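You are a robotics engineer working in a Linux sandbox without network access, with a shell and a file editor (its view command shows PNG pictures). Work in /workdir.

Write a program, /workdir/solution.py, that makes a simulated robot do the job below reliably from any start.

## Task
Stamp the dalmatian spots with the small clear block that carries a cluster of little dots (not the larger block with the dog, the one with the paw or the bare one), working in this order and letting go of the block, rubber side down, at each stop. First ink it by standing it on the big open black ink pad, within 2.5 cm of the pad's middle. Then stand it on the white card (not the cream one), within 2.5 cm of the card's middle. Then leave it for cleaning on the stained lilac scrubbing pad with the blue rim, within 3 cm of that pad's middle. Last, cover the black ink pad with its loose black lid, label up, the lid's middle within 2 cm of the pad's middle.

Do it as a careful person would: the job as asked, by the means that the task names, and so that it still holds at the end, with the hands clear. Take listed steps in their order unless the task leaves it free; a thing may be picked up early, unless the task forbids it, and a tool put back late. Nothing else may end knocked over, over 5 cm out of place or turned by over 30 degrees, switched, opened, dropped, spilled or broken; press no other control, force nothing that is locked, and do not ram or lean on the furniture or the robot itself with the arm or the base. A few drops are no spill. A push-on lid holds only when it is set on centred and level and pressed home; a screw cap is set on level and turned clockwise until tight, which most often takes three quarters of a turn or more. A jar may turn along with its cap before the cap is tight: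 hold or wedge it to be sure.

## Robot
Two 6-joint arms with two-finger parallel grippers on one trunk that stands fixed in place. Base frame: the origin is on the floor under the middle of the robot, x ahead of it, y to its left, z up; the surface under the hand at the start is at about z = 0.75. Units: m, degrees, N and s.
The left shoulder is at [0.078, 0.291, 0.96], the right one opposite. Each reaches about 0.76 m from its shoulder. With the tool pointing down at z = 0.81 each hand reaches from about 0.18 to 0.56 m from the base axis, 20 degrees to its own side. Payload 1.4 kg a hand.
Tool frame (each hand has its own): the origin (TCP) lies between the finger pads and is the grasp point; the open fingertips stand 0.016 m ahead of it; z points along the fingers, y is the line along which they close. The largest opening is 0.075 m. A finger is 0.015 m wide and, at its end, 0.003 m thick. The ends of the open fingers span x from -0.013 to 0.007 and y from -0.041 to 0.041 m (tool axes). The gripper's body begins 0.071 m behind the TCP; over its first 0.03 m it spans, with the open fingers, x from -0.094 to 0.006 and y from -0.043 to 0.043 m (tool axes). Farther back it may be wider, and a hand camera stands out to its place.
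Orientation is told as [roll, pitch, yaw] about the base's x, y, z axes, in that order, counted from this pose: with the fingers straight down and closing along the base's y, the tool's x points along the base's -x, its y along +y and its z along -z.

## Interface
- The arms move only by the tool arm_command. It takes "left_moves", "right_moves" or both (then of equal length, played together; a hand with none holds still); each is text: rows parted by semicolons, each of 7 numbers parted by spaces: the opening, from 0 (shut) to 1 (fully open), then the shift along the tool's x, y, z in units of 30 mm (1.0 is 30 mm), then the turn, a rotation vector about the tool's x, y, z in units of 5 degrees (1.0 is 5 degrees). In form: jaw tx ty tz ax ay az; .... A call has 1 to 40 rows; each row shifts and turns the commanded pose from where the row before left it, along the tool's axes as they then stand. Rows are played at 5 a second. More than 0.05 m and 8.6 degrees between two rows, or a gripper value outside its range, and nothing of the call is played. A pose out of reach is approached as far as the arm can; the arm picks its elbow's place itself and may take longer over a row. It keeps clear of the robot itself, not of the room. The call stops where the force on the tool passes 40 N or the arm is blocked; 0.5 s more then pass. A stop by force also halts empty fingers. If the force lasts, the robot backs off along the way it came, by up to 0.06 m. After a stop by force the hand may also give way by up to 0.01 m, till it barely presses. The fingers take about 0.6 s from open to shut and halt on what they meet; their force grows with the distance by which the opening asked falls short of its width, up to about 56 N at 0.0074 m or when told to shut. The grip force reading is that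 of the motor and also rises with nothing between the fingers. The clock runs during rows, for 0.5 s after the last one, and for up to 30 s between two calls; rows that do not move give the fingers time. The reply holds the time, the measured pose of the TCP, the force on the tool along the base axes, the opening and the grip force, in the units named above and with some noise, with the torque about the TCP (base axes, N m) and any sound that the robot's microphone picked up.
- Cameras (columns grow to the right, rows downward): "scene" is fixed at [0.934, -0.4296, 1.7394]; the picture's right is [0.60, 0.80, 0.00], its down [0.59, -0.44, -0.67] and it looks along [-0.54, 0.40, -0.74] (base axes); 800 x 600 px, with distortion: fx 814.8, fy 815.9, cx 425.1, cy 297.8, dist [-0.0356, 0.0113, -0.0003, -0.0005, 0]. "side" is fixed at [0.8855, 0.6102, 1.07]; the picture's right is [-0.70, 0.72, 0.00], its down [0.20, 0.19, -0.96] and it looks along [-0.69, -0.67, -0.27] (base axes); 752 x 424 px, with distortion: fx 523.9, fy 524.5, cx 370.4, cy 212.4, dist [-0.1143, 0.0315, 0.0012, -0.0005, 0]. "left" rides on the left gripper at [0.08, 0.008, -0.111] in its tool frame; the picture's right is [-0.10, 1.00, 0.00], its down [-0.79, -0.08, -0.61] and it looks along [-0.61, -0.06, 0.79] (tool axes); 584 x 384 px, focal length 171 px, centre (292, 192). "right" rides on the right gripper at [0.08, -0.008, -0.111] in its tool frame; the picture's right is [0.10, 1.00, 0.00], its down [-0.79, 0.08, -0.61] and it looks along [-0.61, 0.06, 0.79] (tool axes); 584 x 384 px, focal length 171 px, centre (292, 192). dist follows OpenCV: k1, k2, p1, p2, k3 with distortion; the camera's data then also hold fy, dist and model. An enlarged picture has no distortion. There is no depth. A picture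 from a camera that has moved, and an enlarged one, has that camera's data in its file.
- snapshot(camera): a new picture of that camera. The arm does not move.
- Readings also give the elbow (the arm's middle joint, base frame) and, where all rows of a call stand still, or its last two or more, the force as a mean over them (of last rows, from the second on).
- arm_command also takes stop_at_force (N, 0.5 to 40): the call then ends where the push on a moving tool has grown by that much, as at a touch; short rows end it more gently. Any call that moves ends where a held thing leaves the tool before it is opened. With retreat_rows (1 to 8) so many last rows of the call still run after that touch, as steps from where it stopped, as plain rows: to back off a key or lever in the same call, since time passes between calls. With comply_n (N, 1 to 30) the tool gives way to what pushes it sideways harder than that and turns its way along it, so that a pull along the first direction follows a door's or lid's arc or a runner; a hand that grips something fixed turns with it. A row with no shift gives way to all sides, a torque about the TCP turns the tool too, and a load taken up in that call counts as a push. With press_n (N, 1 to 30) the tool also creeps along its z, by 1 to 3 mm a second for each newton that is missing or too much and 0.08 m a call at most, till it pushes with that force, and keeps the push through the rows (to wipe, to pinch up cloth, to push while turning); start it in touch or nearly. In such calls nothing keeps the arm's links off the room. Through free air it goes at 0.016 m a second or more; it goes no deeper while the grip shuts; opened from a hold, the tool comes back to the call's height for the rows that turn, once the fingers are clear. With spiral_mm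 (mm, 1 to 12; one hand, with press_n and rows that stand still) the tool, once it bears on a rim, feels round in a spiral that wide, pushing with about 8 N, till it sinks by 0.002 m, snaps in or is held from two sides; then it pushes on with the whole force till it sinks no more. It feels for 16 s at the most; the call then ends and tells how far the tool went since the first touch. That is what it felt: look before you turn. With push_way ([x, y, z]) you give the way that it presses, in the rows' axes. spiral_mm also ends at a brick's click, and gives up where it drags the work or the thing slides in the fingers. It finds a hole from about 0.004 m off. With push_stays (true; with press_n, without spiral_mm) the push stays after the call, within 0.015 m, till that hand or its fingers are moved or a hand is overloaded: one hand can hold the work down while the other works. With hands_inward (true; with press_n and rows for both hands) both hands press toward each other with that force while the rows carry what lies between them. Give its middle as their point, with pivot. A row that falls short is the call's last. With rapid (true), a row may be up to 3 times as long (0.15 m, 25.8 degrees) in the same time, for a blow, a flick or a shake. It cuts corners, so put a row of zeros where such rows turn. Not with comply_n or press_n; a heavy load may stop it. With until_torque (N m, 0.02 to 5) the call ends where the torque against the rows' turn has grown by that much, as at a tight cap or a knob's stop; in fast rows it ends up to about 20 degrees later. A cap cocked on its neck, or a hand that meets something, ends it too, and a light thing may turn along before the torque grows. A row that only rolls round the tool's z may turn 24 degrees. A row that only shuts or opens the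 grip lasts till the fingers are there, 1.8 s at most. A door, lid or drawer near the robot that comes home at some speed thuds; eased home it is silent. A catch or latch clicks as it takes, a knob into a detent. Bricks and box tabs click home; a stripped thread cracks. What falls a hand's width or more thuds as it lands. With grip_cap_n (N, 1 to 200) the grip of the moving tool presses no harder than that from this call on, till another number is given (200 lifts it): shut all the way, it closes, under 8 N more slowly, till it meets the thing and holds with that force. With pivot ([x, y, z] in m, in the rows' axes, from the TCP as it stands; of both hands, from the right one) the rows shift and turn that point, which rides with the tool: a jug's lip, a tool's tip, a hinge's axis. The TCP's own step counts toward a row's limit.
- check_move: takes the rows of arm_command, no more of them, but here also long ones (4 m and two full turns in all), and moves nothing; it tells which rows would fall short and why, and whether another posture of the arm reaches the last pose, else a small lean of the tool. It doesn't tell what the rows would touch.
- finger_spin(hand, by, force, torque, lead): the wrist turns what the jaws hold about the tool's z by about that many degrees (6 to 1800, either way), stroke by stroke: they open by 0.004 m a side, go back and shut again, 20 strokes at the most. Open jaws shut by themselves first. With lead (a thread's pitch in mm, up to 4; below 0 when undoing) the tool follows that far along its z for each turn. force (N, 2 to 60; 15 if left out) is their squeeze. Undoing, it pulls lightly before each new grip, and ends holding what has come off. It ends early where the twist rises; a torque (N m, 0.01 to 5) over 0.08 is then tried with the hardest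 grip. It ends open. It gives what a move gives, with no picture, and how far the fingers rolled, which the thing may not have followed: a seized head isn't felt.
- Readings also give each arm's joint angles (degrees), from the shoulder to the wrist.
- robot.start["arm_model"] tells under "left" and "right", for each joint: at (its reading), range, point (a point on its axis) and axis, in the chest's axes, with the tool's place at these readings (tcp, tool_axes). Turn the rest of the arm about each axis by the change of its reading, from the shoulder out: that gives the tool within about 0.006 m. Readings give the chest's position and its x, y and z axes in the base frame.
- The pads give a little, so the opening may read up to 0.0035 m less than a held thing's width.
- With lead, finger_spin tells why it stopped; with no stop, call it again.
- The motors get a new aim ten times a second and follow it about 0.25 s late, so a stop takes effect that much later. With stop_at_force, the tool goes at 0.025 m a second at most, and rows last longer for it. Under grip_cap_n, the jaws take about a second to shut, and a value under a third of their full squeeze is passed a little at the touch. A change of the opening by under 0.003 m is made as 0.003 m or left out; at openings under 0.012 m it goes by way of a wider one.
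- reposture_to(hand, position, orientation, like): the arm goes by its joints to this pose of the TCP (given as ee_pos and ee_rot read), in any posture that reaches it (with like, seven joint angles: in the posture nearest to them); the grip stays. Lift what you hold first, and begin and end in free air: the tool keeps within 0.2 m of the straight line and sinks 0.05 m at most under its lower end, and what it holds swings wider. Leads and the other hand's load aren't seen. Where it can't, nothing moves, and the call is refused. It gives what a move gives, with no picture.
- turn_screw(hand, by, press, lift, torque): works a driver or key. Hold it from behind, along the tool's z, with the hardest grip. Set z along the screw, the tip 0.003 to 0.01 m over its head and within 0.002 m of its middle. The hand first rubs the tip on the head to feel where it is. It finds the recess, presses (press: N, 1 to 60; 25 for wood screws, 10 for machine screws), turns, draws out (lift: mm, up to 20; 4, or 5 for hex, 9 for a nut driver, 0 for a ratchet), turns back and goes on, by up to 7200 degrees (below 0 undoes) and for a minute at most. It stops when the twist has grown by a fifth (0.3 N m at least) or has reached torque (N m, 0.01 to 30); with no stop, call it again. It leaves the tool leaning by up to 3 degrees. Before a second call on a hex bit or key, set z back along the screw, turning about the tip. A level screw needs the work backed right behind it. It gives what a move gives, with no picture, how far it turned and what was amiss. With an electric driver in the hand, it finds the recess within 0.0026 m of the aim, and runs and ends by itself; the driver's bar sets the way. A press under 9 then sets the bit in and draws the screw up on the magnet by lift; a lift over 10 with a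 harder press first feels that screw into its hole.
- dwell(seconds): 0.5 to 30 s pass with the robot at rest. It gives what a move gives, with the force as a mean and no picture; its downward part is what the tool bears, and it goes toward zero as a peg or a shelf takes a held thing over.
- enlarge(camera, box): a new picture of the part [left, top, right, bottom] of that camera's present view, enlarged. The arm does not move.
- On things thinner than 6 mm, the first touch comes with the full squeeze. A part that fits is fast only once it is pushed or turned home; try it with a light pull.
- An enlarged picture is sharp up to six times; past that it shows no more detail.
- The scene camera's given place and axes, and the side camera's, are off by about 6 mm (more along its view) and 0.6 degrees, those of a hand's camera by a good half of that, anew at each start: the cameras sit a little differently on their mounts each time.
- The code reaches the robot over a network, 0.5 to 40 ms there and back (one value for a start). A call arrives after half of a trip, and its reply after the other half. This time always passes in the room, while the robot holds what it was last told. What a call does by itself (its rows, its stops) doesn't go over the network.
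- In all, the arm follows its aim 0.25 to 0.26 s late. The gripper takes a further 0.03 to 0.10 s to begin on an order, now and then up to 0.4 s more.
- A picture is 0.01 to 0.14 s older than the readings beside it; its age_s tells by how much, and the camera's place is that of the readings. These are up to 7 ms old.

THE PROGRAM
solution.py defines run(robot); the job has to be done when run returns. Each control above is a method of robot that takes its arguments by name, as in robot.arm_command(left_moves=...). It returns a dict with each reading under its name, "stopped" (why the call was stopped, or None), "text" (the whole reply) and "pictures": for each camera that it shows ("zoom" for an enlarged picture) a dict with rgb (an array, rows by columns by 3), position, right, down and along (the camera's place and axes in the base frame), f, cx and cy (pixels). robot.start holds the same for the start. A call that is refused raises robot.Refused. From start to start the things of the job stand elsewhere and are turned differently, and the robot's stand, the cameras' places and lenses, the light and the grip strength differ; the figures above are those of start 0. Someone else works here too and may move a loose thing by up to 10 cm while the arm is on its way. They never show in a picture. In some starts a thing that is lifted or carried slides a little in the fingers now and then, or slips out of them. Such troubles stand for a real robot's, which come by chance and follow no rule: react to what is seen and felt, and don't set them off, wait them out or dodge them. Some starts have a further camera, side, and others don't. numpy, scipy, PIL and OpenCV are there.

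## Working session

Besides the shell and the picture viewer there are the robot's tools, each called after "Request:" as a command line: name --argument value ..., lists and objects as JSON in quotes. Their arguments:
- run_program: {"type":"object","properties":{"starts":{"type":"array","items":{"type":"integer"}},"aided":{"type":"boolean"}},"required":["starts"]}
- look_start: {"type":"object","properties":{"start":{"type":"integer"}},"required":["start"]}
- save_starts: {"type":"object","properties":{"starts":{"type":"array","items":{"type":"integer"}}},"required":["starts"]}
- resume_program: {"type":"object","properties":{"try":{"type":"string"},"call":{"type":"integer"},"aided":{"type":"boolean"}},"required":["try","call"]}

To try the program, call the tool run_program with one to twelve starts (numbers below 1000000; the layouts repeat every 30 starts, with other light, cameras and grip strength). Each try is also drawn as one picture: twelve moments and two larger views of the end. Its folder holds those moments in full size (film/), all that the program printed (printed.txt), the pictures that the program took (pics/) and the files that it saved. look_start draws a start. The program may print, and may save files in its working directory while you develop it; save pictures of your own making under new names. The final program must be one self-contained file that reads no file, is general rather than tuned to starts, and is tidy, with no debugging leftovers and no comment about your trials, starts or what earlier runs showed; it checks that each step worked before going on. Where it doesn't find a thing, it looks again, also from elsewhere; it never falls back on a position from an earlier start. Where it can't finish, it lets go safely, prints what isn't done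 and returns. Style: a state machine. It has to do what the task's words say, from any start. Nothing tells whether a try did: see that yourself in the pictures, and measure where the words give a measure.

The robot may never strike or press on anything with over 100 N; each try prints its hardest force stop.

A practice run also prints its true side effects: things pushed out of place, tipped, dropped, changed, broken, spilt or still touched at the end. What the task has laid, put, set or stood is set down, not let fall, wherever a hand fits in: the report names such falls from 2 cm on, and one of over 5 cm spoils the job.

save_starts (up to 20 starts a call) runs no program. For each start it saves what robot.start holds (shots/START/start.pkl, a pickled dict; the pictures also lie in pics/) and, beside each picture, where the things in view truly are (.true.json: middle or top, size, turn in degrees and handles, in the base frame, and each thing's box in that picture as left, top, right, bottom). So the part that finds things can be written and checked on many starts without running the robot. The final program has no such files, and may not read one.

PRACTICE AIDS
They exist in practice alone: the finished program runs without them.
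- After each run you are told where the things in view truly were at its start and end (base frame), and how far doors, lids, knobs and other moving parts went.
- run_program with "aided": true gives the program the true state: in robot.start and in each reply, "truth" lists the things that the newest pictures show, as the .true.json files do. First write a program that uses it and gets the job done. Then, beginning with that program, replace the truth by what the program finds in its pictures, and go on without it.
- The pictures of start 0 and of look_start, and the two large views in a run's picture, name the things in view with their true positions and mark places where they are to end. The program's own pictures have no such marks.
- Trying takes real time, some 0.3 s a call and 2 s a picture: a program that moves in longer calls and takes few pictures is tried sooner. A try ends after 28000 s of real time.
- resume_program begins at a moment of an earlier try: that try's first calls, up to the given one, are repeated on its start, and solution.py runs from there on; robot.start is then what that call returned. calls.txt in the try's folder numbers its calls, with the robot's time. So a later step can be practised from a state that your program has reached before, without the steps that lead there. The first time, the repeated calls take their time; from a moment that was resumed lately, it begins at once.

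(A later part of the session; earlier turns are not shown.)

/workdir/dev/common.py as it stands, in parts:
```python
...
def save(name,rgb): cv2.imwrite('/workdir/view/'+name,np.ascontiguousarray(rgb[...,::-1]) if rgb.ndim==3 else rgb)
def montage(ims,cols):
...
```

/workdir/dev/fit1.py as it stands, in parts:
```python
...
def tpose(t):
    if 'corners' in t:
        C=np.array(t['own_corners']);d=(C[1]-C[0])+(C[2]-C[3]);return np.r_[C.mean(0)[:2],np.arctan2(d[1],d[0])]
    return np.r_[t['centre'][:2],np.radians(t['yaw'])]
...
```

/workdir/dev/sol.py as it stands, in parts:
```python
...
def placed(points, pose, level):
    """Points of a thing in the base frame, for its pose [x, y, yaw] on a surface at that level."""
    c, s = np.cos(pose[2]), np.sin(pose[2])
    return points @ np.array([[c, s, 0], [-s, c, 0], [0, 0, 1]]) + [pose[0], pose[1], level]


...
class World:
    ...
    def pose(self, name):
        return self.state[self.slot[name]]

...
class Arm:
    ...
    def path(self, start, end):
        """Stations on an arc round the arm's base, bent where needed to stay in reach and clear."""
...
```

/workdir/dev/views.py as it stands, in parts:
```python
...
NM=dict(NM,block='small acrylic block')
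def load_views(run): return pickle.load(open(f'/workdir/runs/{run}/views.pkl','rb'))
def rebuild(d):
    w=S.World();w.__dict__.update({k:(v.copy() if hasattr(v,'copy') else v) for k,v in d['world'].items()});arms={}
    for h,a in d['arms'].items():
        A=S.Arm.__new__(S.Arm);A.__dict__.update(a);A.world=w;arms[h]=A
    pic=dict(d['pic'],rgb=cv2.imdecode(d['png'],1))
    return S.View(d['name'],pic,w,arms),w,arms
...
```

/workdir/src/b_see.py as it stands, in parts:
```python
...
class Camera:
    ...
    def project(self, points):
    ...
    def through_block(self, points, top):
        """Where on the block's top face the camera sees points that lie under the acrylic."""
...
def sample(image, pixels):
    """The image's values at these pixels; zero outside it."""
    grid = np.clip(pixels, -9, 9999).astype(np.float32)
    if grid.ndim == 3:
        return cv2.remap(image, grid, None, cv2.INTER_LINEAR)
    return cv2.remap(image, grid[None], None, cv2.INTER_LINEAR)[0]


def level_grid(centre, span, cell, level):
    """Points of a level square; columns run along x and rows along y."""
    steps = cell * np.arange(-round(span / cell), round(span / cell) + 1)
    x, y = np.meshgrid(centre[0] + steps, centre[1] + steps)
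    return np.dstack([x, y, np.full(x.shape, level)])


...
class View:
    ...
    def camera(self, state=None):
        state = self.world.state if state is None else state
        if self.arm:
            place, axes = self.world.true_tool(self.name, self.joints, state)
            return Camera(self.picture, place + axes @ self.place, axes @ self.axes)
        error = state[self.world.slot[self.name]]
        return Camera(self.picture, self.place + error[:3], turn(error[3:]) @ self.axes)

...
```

View /workdir/view/m0.png

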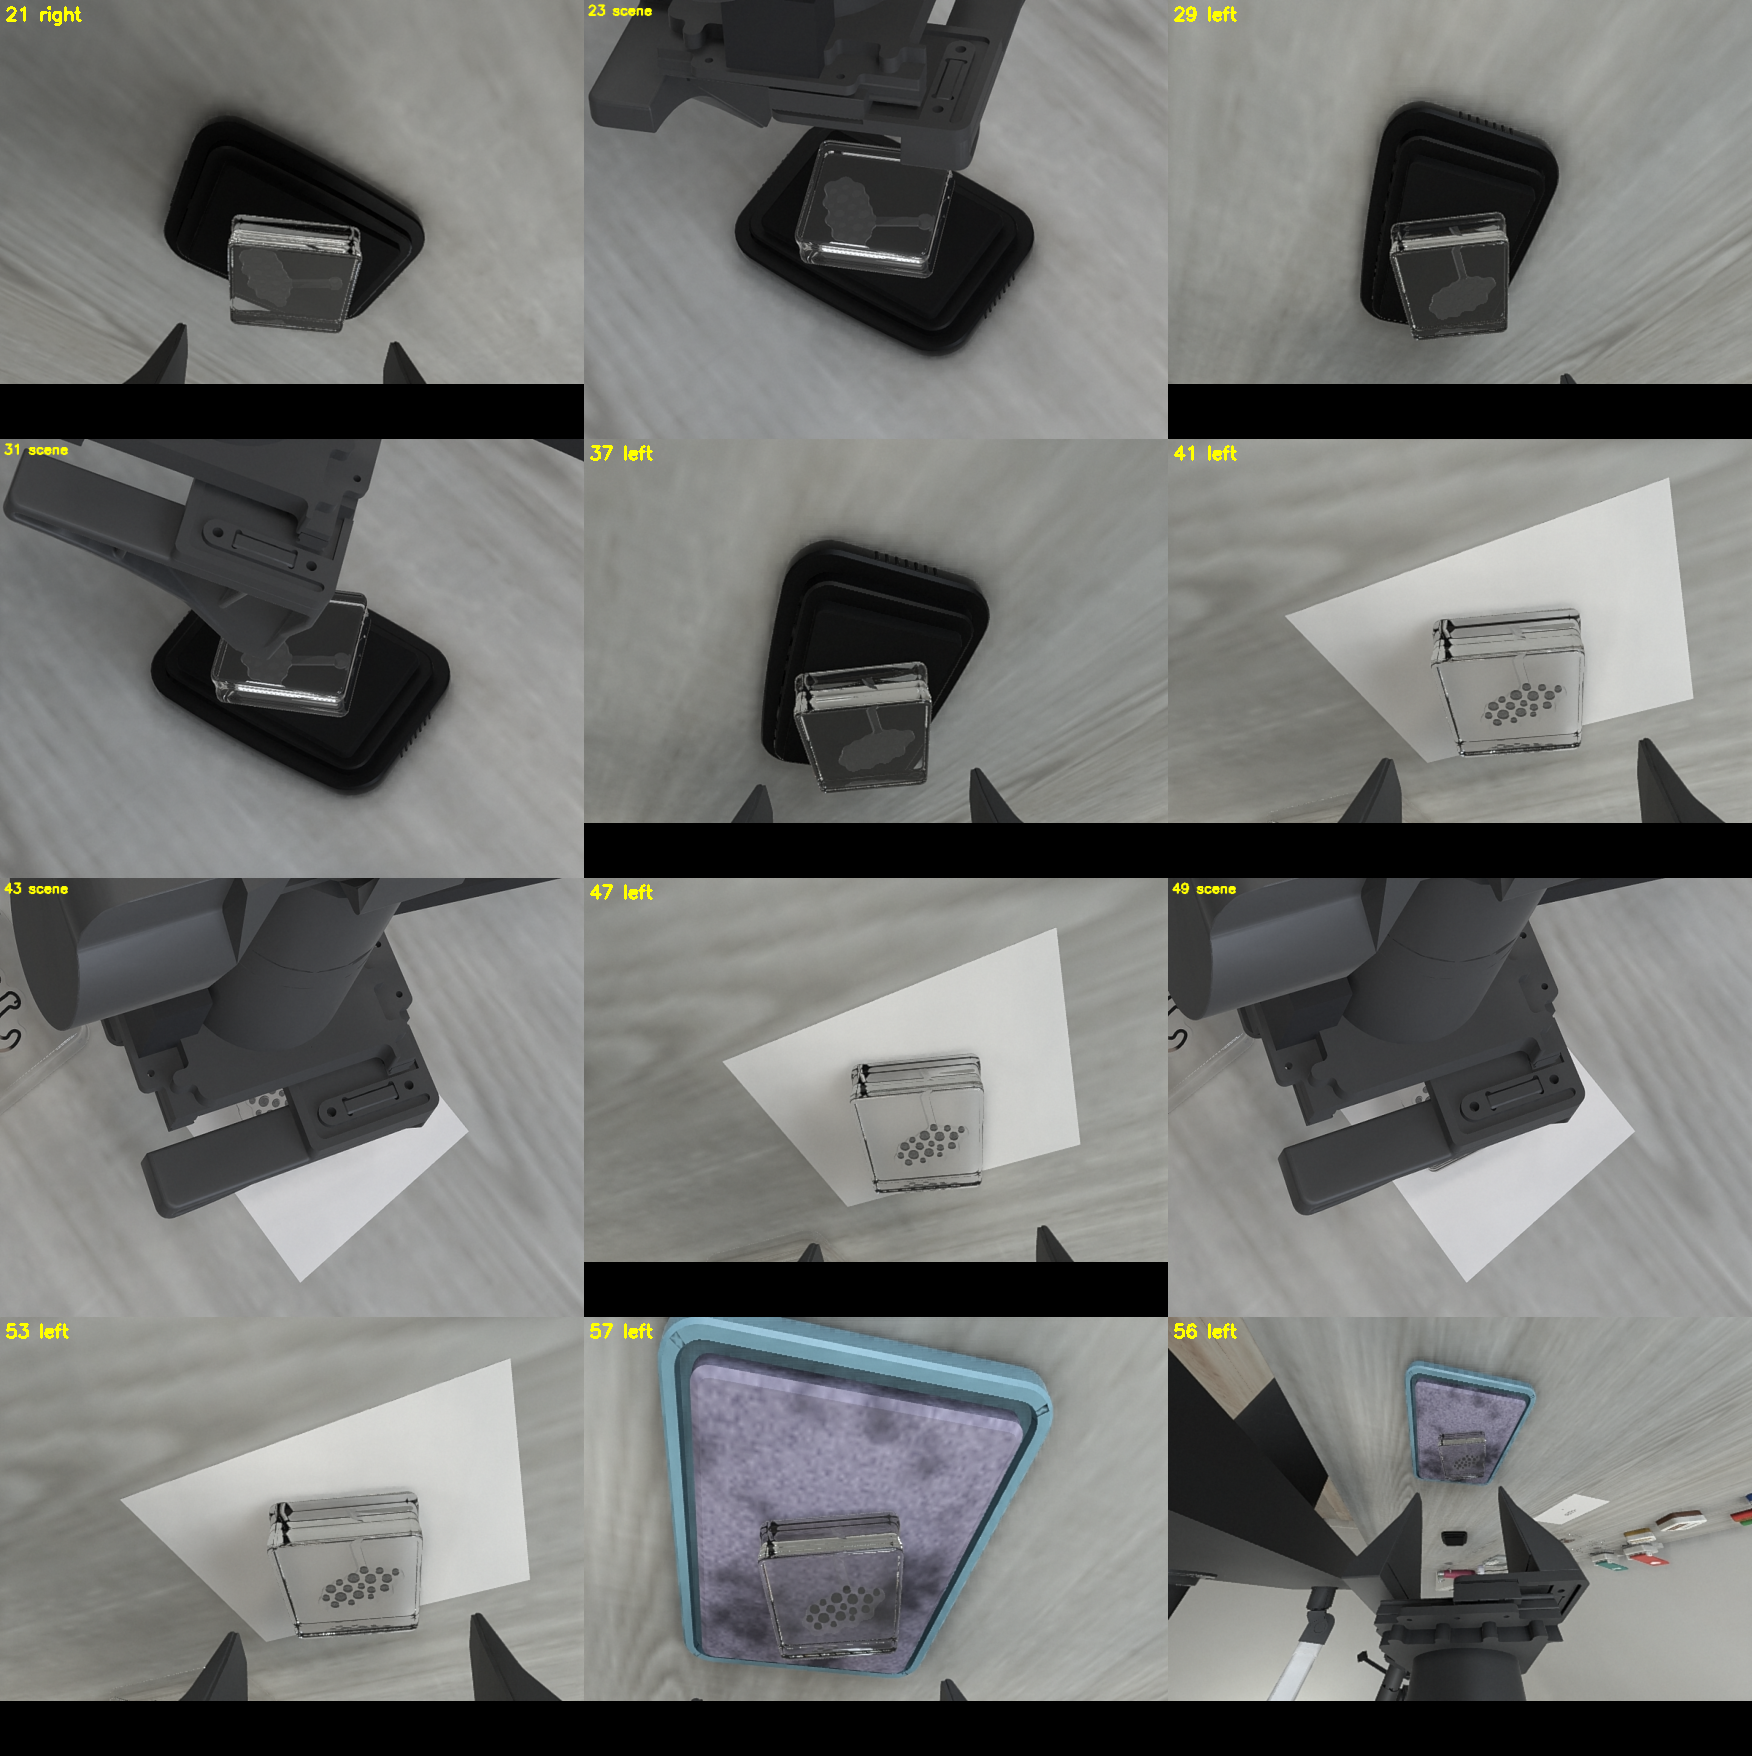

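```bash
cd /workdir && grep -v "view\|dots" runs/007_start1/dev.txt | tail -22 | cut -c1-190; python - <<'E'
import sys; sys.path.insert(0,'/workdir/dev')
from views import *
ims=[];F=[]
for run in ('007_start6','007_start1'):
    V=load_views(run)
    for k,d in enumerate(V):
        if 'dots' in d and abs(d['truth'][NM['block']]['centre'][2]-.777)<.0005 and d['name']!='side':
            v,w,_=rebuild(d);b=tpose(d['truth'][NM['block']]);b[:2]+=w.pose('pad')[:2]-tpose(d['truth'][NM['pad']])[:2]
            g=S.placed(S.level_grid((0,0),.03,.00025,.002),b,.7648)
            c=v.camera();im=S.sample(v.rgb,c.project(c.through_block(g,.7848)))[::-1]
            ims.append(np.clip(im*2.5,0,255).astype(np.uint8))
            for x,y,r in S.DOTS: cv2.circle(ims[-1],(int(120+x*4000),int(120-y*4000)),1,(255,0,0),-1)
save('m0.png',cv2.resize(montage(ims,5),None,fx=1.4,fy=1.4))
E
```

```text
[ 92  80.7]    TRUTH {'pad': ([0.401, 0.035, 0.757], -25.0, 0), 'lid': ([0.33, -0.291, 0.755], -90.0, 0), 'block': ([0.534, 0.11, 0.762], -23.0, 1)}
[100  80.7] STATE verify -> plan pad 1.2 -2.7 -0.2 | lid -0.4 -4.8 0.0 | scrub 0.3 -1.1 0.2 | card 1.2 -2.4 -0.4 | block 3.1 -3.2 -0.2
[100  80.7]    TRUTH {'pad': ([0.401, 0.035, 0.757], -25.0, 0), 'lid': ([0.33, -0.291, 0.755], -90.0, 0), 'block': ([0.534, 0.11, 0.762], -23.0, 1)}
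[100  80.7] STATE plan -> approach pad 1.2 -2.7 -0.2 | lid -0.4 -4.8 0.0 | scrub 0.3 -1.1 0.2 | card 1.2 -2.4 -0.4 | block 3.1 -3.2 -0.2
[100  80.7]    PLAN 2 left tilt 15 pick [ 0.533   0.1086  0.7724 -0.4046  0.2618] goal [0.3478 0.2663 0.7859 6.1997 0.2618] [0. 0.]
[101  83.8]    move left [0.533  0.1086 0.8274] [-23.  15.] err [ 1.4 -0.5  4.8] [-0.2  0.8] lead [0. 0. 0.] F [-5.2, 3.9, 0.3] gap 0.067
[109  83.8] STATE approach -> grasp pad 1.0 -2.7 -0.2 | lid -0.6 -4.8 0.0 | scrub 0.1 -1.1 0.2 | card 1.1 -2.4 -0.3 | block 3.1 -3.2 -0.2
[110  87.1]    move left [0.533  0.1086 0.7974] [-23.  15.] err [ 2.2 -0.3  8. ] [-0.2  0.7] lead [0. 0. 0.] F [1.3, 0.9, 1.9] gap 0.067
[111  88.3]    move left [0.533  0.1086 0.7974] [-23.  15.] err [0.1 0.5 0.9] [-0.1  0.5] lead [-1.8  0.3 -6.4] F [-3.6, 1.7, 1.9] gap 0.067
[114  89.7]    move left [0.533  0.1086 0.7944] [-23.  15.] err [0.7 0.5 1.5] [-0.1  0.7] lead [-1.8  0.3 -6.4] F [-0.4, 0.2, 2.0] gap 0.067
[115  91.0]    move left [0.533  0.1086 0.7724] [-23.  15.] err [ 0.9 -0.3  2.7] [-0.2  0.8] lead [-1.8  0.3 -6.4] F [0.0, 1.3, 2.7] gap 0.067
[116  92.2]    move left [0.533  0.1086 0.7724] [-23.  15.] err [ 0.5  0.  -0.5] [-0.2  0.7] lead [-2.5  0.5 -8.6] F [-1.2, 1.6, 1.4] gap 0.067
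[117  94.5]    gap left 0.0471 27.6 [0.5323 0.109  0.7696] F [0.3, -0.3, 0.4]
[118  96.2]    move left [0.533  0.1086 0.8121] [-23.  15.] err [ -6.    3.1 -19.7] [-0.1 -1.3] lead [-2.5  0.5 -8.6] F [1.7, -1.1, -2.9] gap 0.0471
[119  97.6]    move left [0.533  0.1086 0.8121] [-23.  15.] err [ 1.5 -0.3  2.7] [-0.2 -0.5] lead [ 2.3 -2.   7.2] F [-1.8, 1.5, -1.5] gap 0.0471
[119  97.6] STATE grasp -> carry pad 1.0 -2.7 -0.2 | lid -0.6 -4.9 0.0 | scrub 0.1 -1.1 0.2 | card 5.1 -5.4 -1.4 | block 1.1 -3.2 0.8
[119  97.6]    TRUTH {'pad': ([0.401, 0.035, 0.757], -25.0, 0), 'lid': ([0.33, -0.291, 0.755], -90.0, 0), 'block': ([0.536, 0.11, 0.806], -24.0, 1)}
[120 100.6] STATE recover -> give_up pad 1.0 -2.7 -0.2 | lid -0.6 -4.9 0.0 | scrub 0.1 -1.1 0.2 | card 4.6 -4.9 -1.9 | block 51.1 -48.2 -0.2
[120 100.6] STATE give_up -> None pad 1.0 -2.7 -0.2 | lid -0.6 -4.9 0.0 | scrub 0.1 -1.1 0.2 | card 4.6 -4.9 -1.9 | block 51.1 -48.2 -0.2
[120 100.6] END pad 1.0 -2.7 -0.2 | lid -0.6 -4.9 0.0 | scrub 0.1 -1.1 0.2 | card 4.6 -4.9 -1.9 | block 51.1 -48.2 -0.2
[120 100.6] mounts {'left': array([-0.0017, -0.0005,  0.0044, -0.003 ,  0.004 ,  0.0012]), 'right': array([-0.0038,  0.0022,  0.0015,  0.0018, -0.003 , -0.0001])}
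[120 100.6] arms {'left': array([ 0.0091, -0.0249,  0.0164,  0.0552, -0.0449, -0.0242,  0.0173,  0.0037, -0.0062,  0.0004,  0.0004,  0.0004,  0.0003, -0.0015,  0.0011]), 'right': array([-0.0
```

View /workdir/view/m0.png

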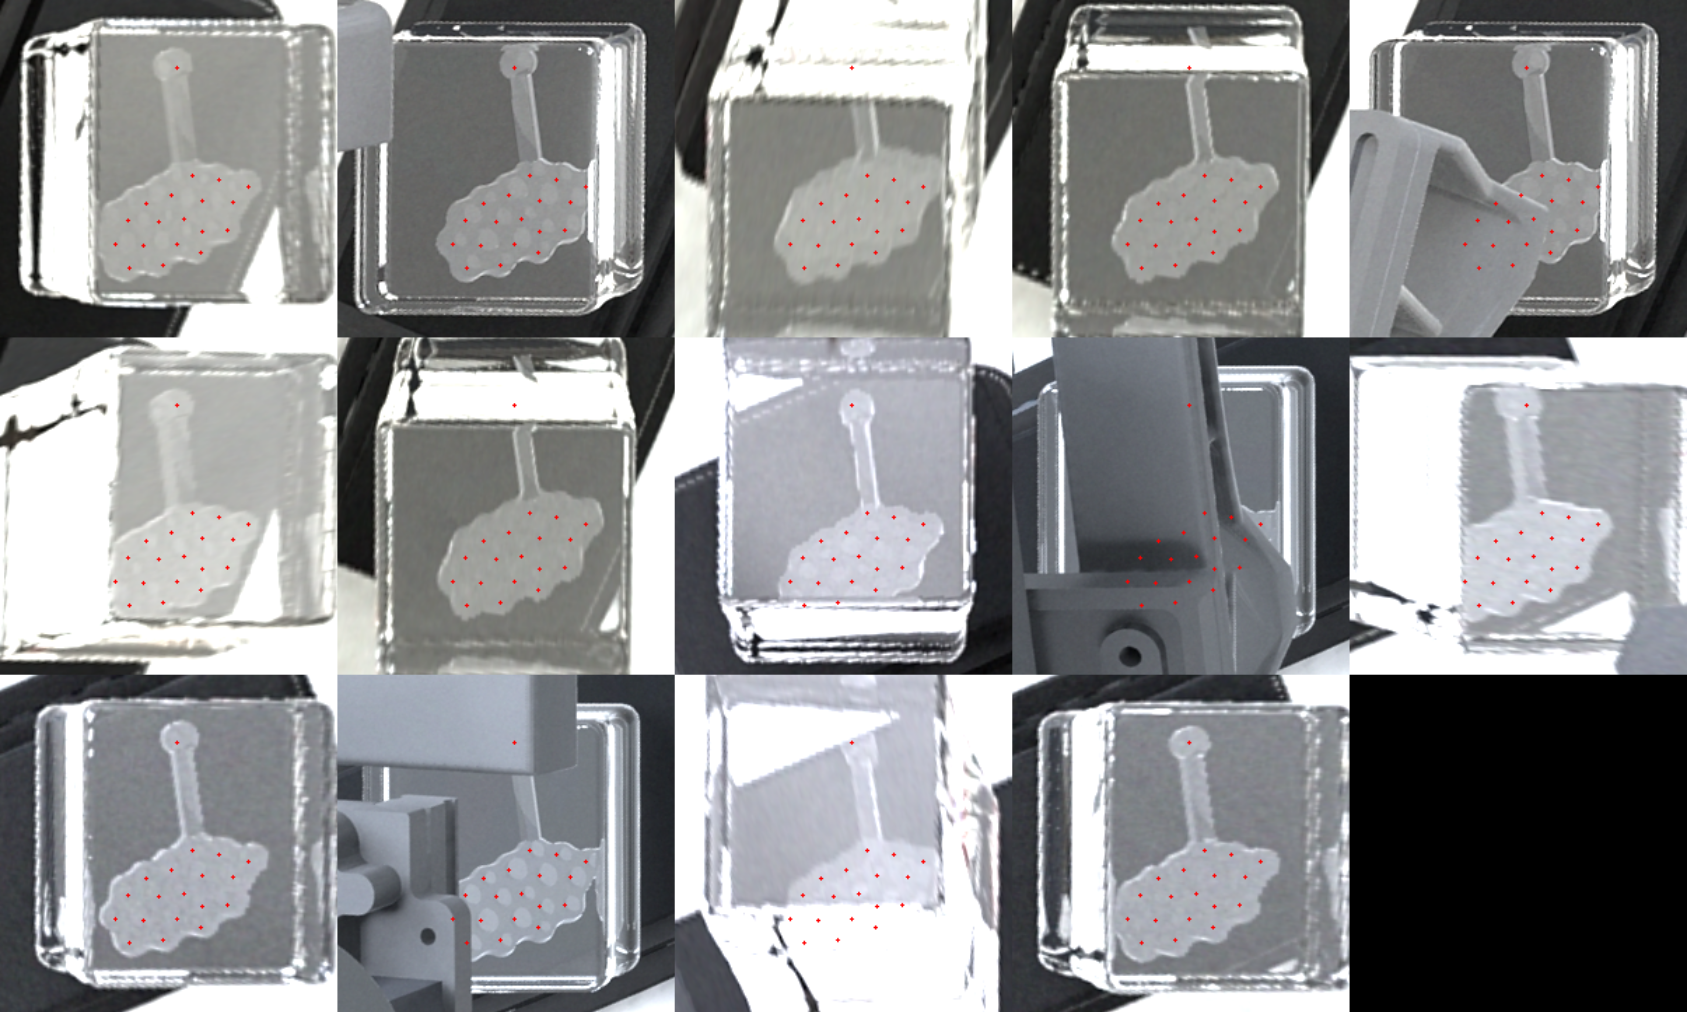

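```bash
cd /workdir && ls && wc -l src/*.py && cat src/a_geom.py
```

```text
dev
pics
runs
shots
solution.py
src
start0
view
  283 src/a_geom.py
  498 src/b_see.py
  121 src/c_arm.py
  296 src/d_job.py
 1198 total
"""Stamp with the small dotted block (ink pad, white card, scrubbing pad), then cover the ink pad.

World keeps one Kalman filter over the things' places and the errors of cameras and arms,
Eyes feeds it from pictures, Planner picks hands and grips, and Job is the state machine.
Units are metres and radians. A station is a pose of a hand: [x, y, z, yaw, tilt], where the
fingers close level and lean by tilt toward the direction yaw.
"""
from collections import Counter, namedtuple

import cv2
import numpy as np
from scipy import ndimage
from scipy.spatial.transform import Rotation

# ---------------------------------------------------------------- the robot

TABLE = 0.75
DESK = ((0.17, 0.76), (-0.48, 0.48))
SIDES = ("left", "right")
ARM_BASE = {"left": np.array([0.06, 0.3, 0.96]), "right": np.array([0.06, -0.3, 0.96])}
SHOULDER, UPPER_ARM, FOREARM, WRIST = 0.02, 0.264, 0.2523, 0.074
WRIST_TO_TCP = np.array([0.044, 0.0, 0.1663])
JOINT_LOW = np.radians([-140, -88, 0, -74, -70, -118])
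JOINT_HIGH = np.radians([140, 118, 161, 101, 70, 118])
PLATE_FRONT, PLATE_TOP, COLUMN_RADIUS = 0.18, 0.865, 0.092
FULL_GAP = 0.075
CAMERA_PLACE = np.array([0.08, 0.0, -0.111])
UP = np.array([0.0, 0.0, 1.0])

# The edge of the fully open +y finger as the hand's camera sees it: inner root, tip, outer root.
FINGER_EDGE = 1e-3 * np.array([
    (-34.1, 37.5, -27.5), (-20.1, 37.5, -4.5), (-6.3, 37.5, 12.5), (4.7, 38.1, 16.4),
    (4.7, 41.2, 16.4), (7.8, 42.7, -6.5), (7.8, 44.1, -14.8), (7.8, 51.6, -32.5)])
FINGER_BASE = 1e-3 * np.array([
    (8, 65, -46), (8, 65, -60), (8, 65, -76), (8, 37.5, -76),
    (-94, 65, -58), (-94, 65, -76), (-94, 37.5, -58), (-60, 37.5, -50)])
PALM = 1e-3 * np.array([(x, y, z) for x in (-94, 8) for y in (-45, 45) for z in (-71, -101)])
CAMERA_BOX = CAMERA_PLACE + 1e-3 * np.array(
    [(x, y, z) for x in (-14, 16) for y in (-22, 22) for z in (-18, 12)])
# The palm in the hand's own picture, as slopes of the lines of sight (right, down).
PALM_IN_VIEW = np.array([(-0.85, 0.29), (0.85, 0.29), (0.6, 0.8), (0.45, 1.2), (-0.45, 1.2), (-0.6, 0.8)])


def turn(vector):
    return Rotation.from_rotvec(vector).as_matrix()


def turn_between(first, second):
    """Rotation vector, in the axes of the first, that leads to the second."""
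    return Rotation.from_matrix(np.swapaxes(first, -1, -2) @ second).as_rotvec()


def wrap(angle, period=2 * np.pi):
    return (angle + period / 2) % period - period / 2


def dot(a, b):
    return np.sum(a * b, axis=-1)


def heading(angle):
    return np.stack([np.cos(angle), np.sin(angle), np.zeros_like(angle)], axis=-1)


def bearing(side, place):
    return np.arctan2(place[..., 1] - ARM_BASE[side][1], place[..., 0] - ARM_BASE[side][0])


def tool_axes(stations):
    ahead, tilt = heading(stations[..., 3]), stations[..., 4, None]
    x = -ahead * np.cos(tilt) - UP * np.sin(tilt)
    z = ahead * np.sin(tilt) - UP * np.cos(tilt)
    return np.stack([x, np.cross(z, x), z], axis=-1)


def station_of(place, axes):
    return np.r_[place, np.arctan2(-axes[0, 1], axes[1, 1]), np.arcsin(-axes[2, 0])]


def joints_for(side, place, axes):
    """Joint angles for a pose of the tool, and how much farther the arm could stretch."""
    wrist = place - axes @ WRIST_TO_TCP
    swing = bearing(side, wrist)
    out, across = heading(swing), heading(swing + np.pi / 2)
    x, z = axes[..., 0], axes[..., 2]
    pitch = np.arctan2(dot(z, out), z[..., 2]) % (2 * np.pi)
    ahead = dot(wrist - ARM_BASE[side], out) - SHOULDER - WRIST * np.sin(pitch)
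    above = wrist[..., 2] - ARM_BASE[side][2] - WRIST * np.cos(pitch)
    span = np.hypot(ahead, above)
    bend = np.arccos(np.clip((span**2 - UPPER_ARM**2 - FOREARM**2) / (2 * UPPER_ARM * FOREARM), -1, 1))
    lift = np.arctan2(ahead, above) - np.arctan2(FOREARM * np.sin(bend), UPPER_ARM + FOREARM * np.cos(bend))
    unrolled = out * np.cos(pitch)[..., None] - UP * np.sin(pitch)[..., None]
    roll = np.arctan2(dot(np.cross(unrolled, x), z), dot(unrolled, x))
    joints = np.stack([swing, lift, bend, pitch - lift - bend, np.arcsin(dot(z, across)), roll], axis=-1)
    return joints, UPPER_ARM + FOREARM - span


def links_at(side, joints):
    """The arm's joints from the shoulder to the TCP as points, and the tool's axes."""
    out, across = heading(joints[..., 0]), heading(joints[..., 0] + np.pi / 2)
    pitches = np.cumsum(joints[..., 1:4], axis=-1)
    points = [ARM_BASE[side] + SHOULDER * out]
    for k, length in enumerate((UPPER_ARM, FOREARM, WRIST)):
        along = out * np.sin(pitches[..., k, None]) + UP * np.cos(pitches[..., k, None])
        points.append(points[-1] + length * along)
    lean, roll = joints[..., 4, None], joints[..., 5, None]
    z = along * np.cos(lean) + across * np.sin(lean)
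    unrolled = np.cross(across, along)
    x = unrolled * np.cos(roll) + np.cross(z, unrolled) * np.sin(roll)
    axes = np.stack([x, np.cross(z, x), z], axis=-1)
    return points + [points[-1] + axes @ WRIST_TO_TCP], axes


def droop(joints):
    """How far shoulder and wrist give under the arm's own weight, beyond their readings."""
    levers = np.sin(np.cumsum(joints[..., 1:4], axis=-1)) * [UPPER_ARM, FOREARM, WRIST + 0.04]
    give = np.zeros_like(joints)
    give[..., 1] = 0.03 * levers.sum(axis=-1)
    give[..., 3] = 0.1 * levers[..., 2]
    return give


def finger_points(gap):
    """Corner points of the two fingers, in the tool's axes."""
    finger = np.vstack([FINGER_EDGE, FINGER_BASE]) - [0, (FULL_GAP - gap) / 2, 0]
    return finger, finger * [1, -1, 1]


def tip_depth(tilt):
    """How far the fingertips reach below the TCP."""
    return np.max([x * np.sin(tilt) + z * np.cos(tilt) for x, _, z in FINGER_EDGE[2:4]], axis=0)


# ---------------------------------------------------------------- the things

def rounded_box(length, width, radius, height, bulge=0.0):
    """A level ring of points round a box with round corners and bulging long sides."""
    a, b = length / 2, width / 2
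    arc = np.linspace(0, np.pi / 2, 5)
    quarter = np.vstack([np.c_[a - radius + radius * np.cos(arc), b - radius + radius * np.sin(arc)],
                         [((a - radius) * k / 3, b) for k in (2, 1)]])
    quarter[:, 1] *= 1 - bulge / b * (quarter[:, 0] / a) ** 2
    half = np.vstack([quarter, [(0, b)], quarter[::-1] * [-1, 1]])
    ring = np.vstack([half, -half])
    return np.c_[ring, np.full(len(ring), height)]


class Shape:
    """A flat thing: an upright rim, and perhaps a smaller raised top."""

    def __init__(self, length, width, radius, rim, bulge=0.0, raised=None):
        self.half = np.array([length, width]) / 2
        self.rim = rim
        self.height = raised[3] if raised else rim
        self.foot = rounded_box(length, width, radius, 0.0, bulge)
        self.points = np.vstack([self.foot, self.foot + rim * UP] + ([rounded_box(*raised)] if raised else []))

    def distance(self, pose, places):
        """Level distance from the outline to places; below zero inside."""
        offset = places[..., :2] - pose[:2]
        c, s = np.cos(pose[2]), np.sin(pose[2])
        beyond = np.abs(offset @ np.array([[c, -s], [s, c]])) - self.half
        return np.linalg.norm(np.maximum(beyond, 0), axis=-1) + np.minimum(beyond.max(axis=-1), 0)


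SHAPES = {
    "pad": Shape(0.0993, 0.0677, 0.0123, 0.0056, 0.0022, raised=(0.0733, 0.044, 0.0036, 0.0148)),
    "lid": Shape(0.096, 0.066, 0.0117, 0.0097, 0.0021),
    "scrub": Shape(0.1267, 0.1032, 0.0124, 0.0086, raised=(0.107, 0.077, 0.006, 0.0138)),
    "card": Shape(0.1083, 0.0845, 0.0002, 0.0003),
    "block": Shape(0.042, 0.048, 0.002, 0.02),
}
OUTLINED = ("pad", "lid", "scrub", "card")
LID_SEAT = 0.0056
ACRYLIC_INDEX = 1.49
# The stamp's dots as seen from above, rubber side down: x, y, radius.
DOTS = 1e-3 * np.array([
    (1.7, 17.9, 1.77), (4.3, -1.3, 1.58), (9.2, -2.2, 1.43), (14.3, -3.4, 1.35), (0.7, -4.8, 2.18),
    (6.2, -5.8, 2.1), (11.5, -6.2, 1.92), (-4.0, -6.3, 1.39), (-7.2, -9.3, 1.97), (2.9, -9.0, 1.31),
    (-1.6, -9.7, 1.72), (10.6, -11.0, 1.67), (6.2, -11.4, 1.56), (1.6, -13.5, 2.06), (-4.4, -13.9, 2.26),
    (-9.4, -13.7, 1.59), (5.8, -15.0, 1.18), (-1.0, -17.4, 1.33), (-6.8, -17.8, 1.59)])


def placed(points, pose, level):
    """Points of a thing in the base frame, for its pose [x, y, yaw] on a surface at that level."""
    c, s = np.cos(pose[2]), np.sin(pose[2])
    return points @ np.array([[c, s, 0], [-s, c, 0], [0, 0, 1]]) + [pose[0], pose[1], level]


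# ---------------------------------------------------------------- what is known

Fit = namedtuple("Fit", "state used spread surprise")


class World:
    """A Kalman filter over the things' poses and the errors of the fixed cameras and of the arms."""

    CAMERA_ERROR = np.array([0.006] * 3 + [0.009] * 3)
    # An arm's error: joint offsets, shift of its base, and a rest that changes with the posture.
    ARM_MEAN = np.r_[0, -0.02, 0.008, 0, 0, 0, 0, 0, -0.004, np.zeros(6)]
    POSTURE_ERROR = np.array([0.0017] * 3 + [0.008] * 3)
    ARM_ERROR = np.r_[0.01, 0.009, 0.009, 0.04, 0.03, 0.04, 0.01, 0.005, 0.004, POSTURE_ERROR]
    ANYWHERE = np.array([0.2, 0.2, 2.0])

    def __init__(self):
        parts = [(name, np.zeros(6), self.CAMERA_ERROR) for name in ("scene", "side")]
        parts += [(side, self.ARM_MEAN, self.ARM_ERROR) for side in SIDES]
        parts += [(name, np.zeros(3), self.ANYWHERE) for name in SHAPES]
        ends = np.cumsum([len(mean) for _, mean, _ in parts])
        self.slot = {name: np.arange(end - len(mean), end) for (name, mean, _), end in zip(parts, ends)}
        self.state = np.concatenate([mean for _, mean, _ in parts])
        self.cov = np.diag(np.concatenate([error for _, _, error in parts]) ** 2)
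        self.known = set()
        self.ever_seen = set()

    def pose(self, name):
        return self.state[self.slot[name]]

    def apart(self, first, second):
        return np.linalg.norm(self.pose(first)[:2] - self.pose(second)[:2])

    def level(self, name, pose=None):
        """Height of the surface that the thing stands on."""
        pose = self.pose(name) if pose is None else pose
        if name == "lid" and "pad" in self.ever_seen and SHAPES["pad"].distance(self.pose("pad"), pose) < 0:
            return TABLE + LID_SEAT
        if name == "block":
            under = [SHAPES[other].height for other in OUTLINED
                     if other in self.ever_seen and SHAPES[other].distance(self.pose(other), pose) < 0]
            return TABLE + max(under, default=0.0)
        return TABLE

    def put(self, name, pose, error):
        """Forget where the thing was and take it to be at this pose."""
        slot = self.slot[name]
        self.state[slot] = pose
        self.cov[slot, :] = self.cov[:, slot] = 0
        self.cov[slot, slot] = np.square(error)

    def arm_moved(self, side, amount):
        slot = self.slot[side][9:]
        keep = np.exp(-amount)
        self.state[slot] *= keep
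        self.cov[slot, :] *= keep
        self.cov[:, slot] *= keep
        self.cov[slot, slot] += (1 - keep**2) * self.POSTURE_ERROR**2

    def true_tool(self, side, joints, state=None):
        """Where the tool really is at these joint readings."""
        error = (self.state if state is None else state)[self.slot[side]]
        points, axes = links_at(side, joints + droop(joints) + error[:6])
        return points[-1] + error[6:9] + error[9:12], turn(error[12:]) @ axes

    def readings_for(self, side, stations):
        """The joint readings at which the tool really is at these stations, and the reach to spare."""
        error = self.state[self.slot[side]]
        places = stations[..., :3] - error[6:9] - error[9:12]
        joints, spare = joints_for(side, places, turn(-error[12:]) @ tool_axes(stations))
        joints = joints - error[:6]
        return joints - droop(joints), spare

    def fit(self, misses, names, start, outlier=np.inf, weight=1.0):
        """Gauss-Newton steps on misses(state), in units of their noise, against what is known."""
        used = np.concatenate([self.slot[name] for name in names])
        prior = np.linalg.inv(self.cov[np.ix_(used, used)])
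        state = start.copy()
        nudges = 1e-5 * np.eye(len(state))[used]
        for _ in range(2):
            miss = misses(state)
            slopes = np.stack([(misses(state + nudge) - miss) / 1e-5 for nudge in nudges], axis=1)
            weighted = slopes.T * (weight / (1 + (miss / outlier) ** 2))
            spread = np.linalg.inv(prior + weighted @ slopes)
            change = spread @ weighted @ (slopes @ (state - self.state)[used] - miss)
            state[used] = self.state[used] + change
        return Fit(state, used, spread, change @ prior @ change)

    def accept(self, fit):
        before = self.cov[np.ix_(fit.used, fit.used)]
        gain = np.linalg.solve(before, self.cov[fit.used]).T
        self.state = self.state + gain @ (fit.state - self.state)[fit.used]
        self.cov = self.cov - gain @ (before - fit.spread) @ gain.T
        self.cov = (self.cov + self.cov.T) / 2
```

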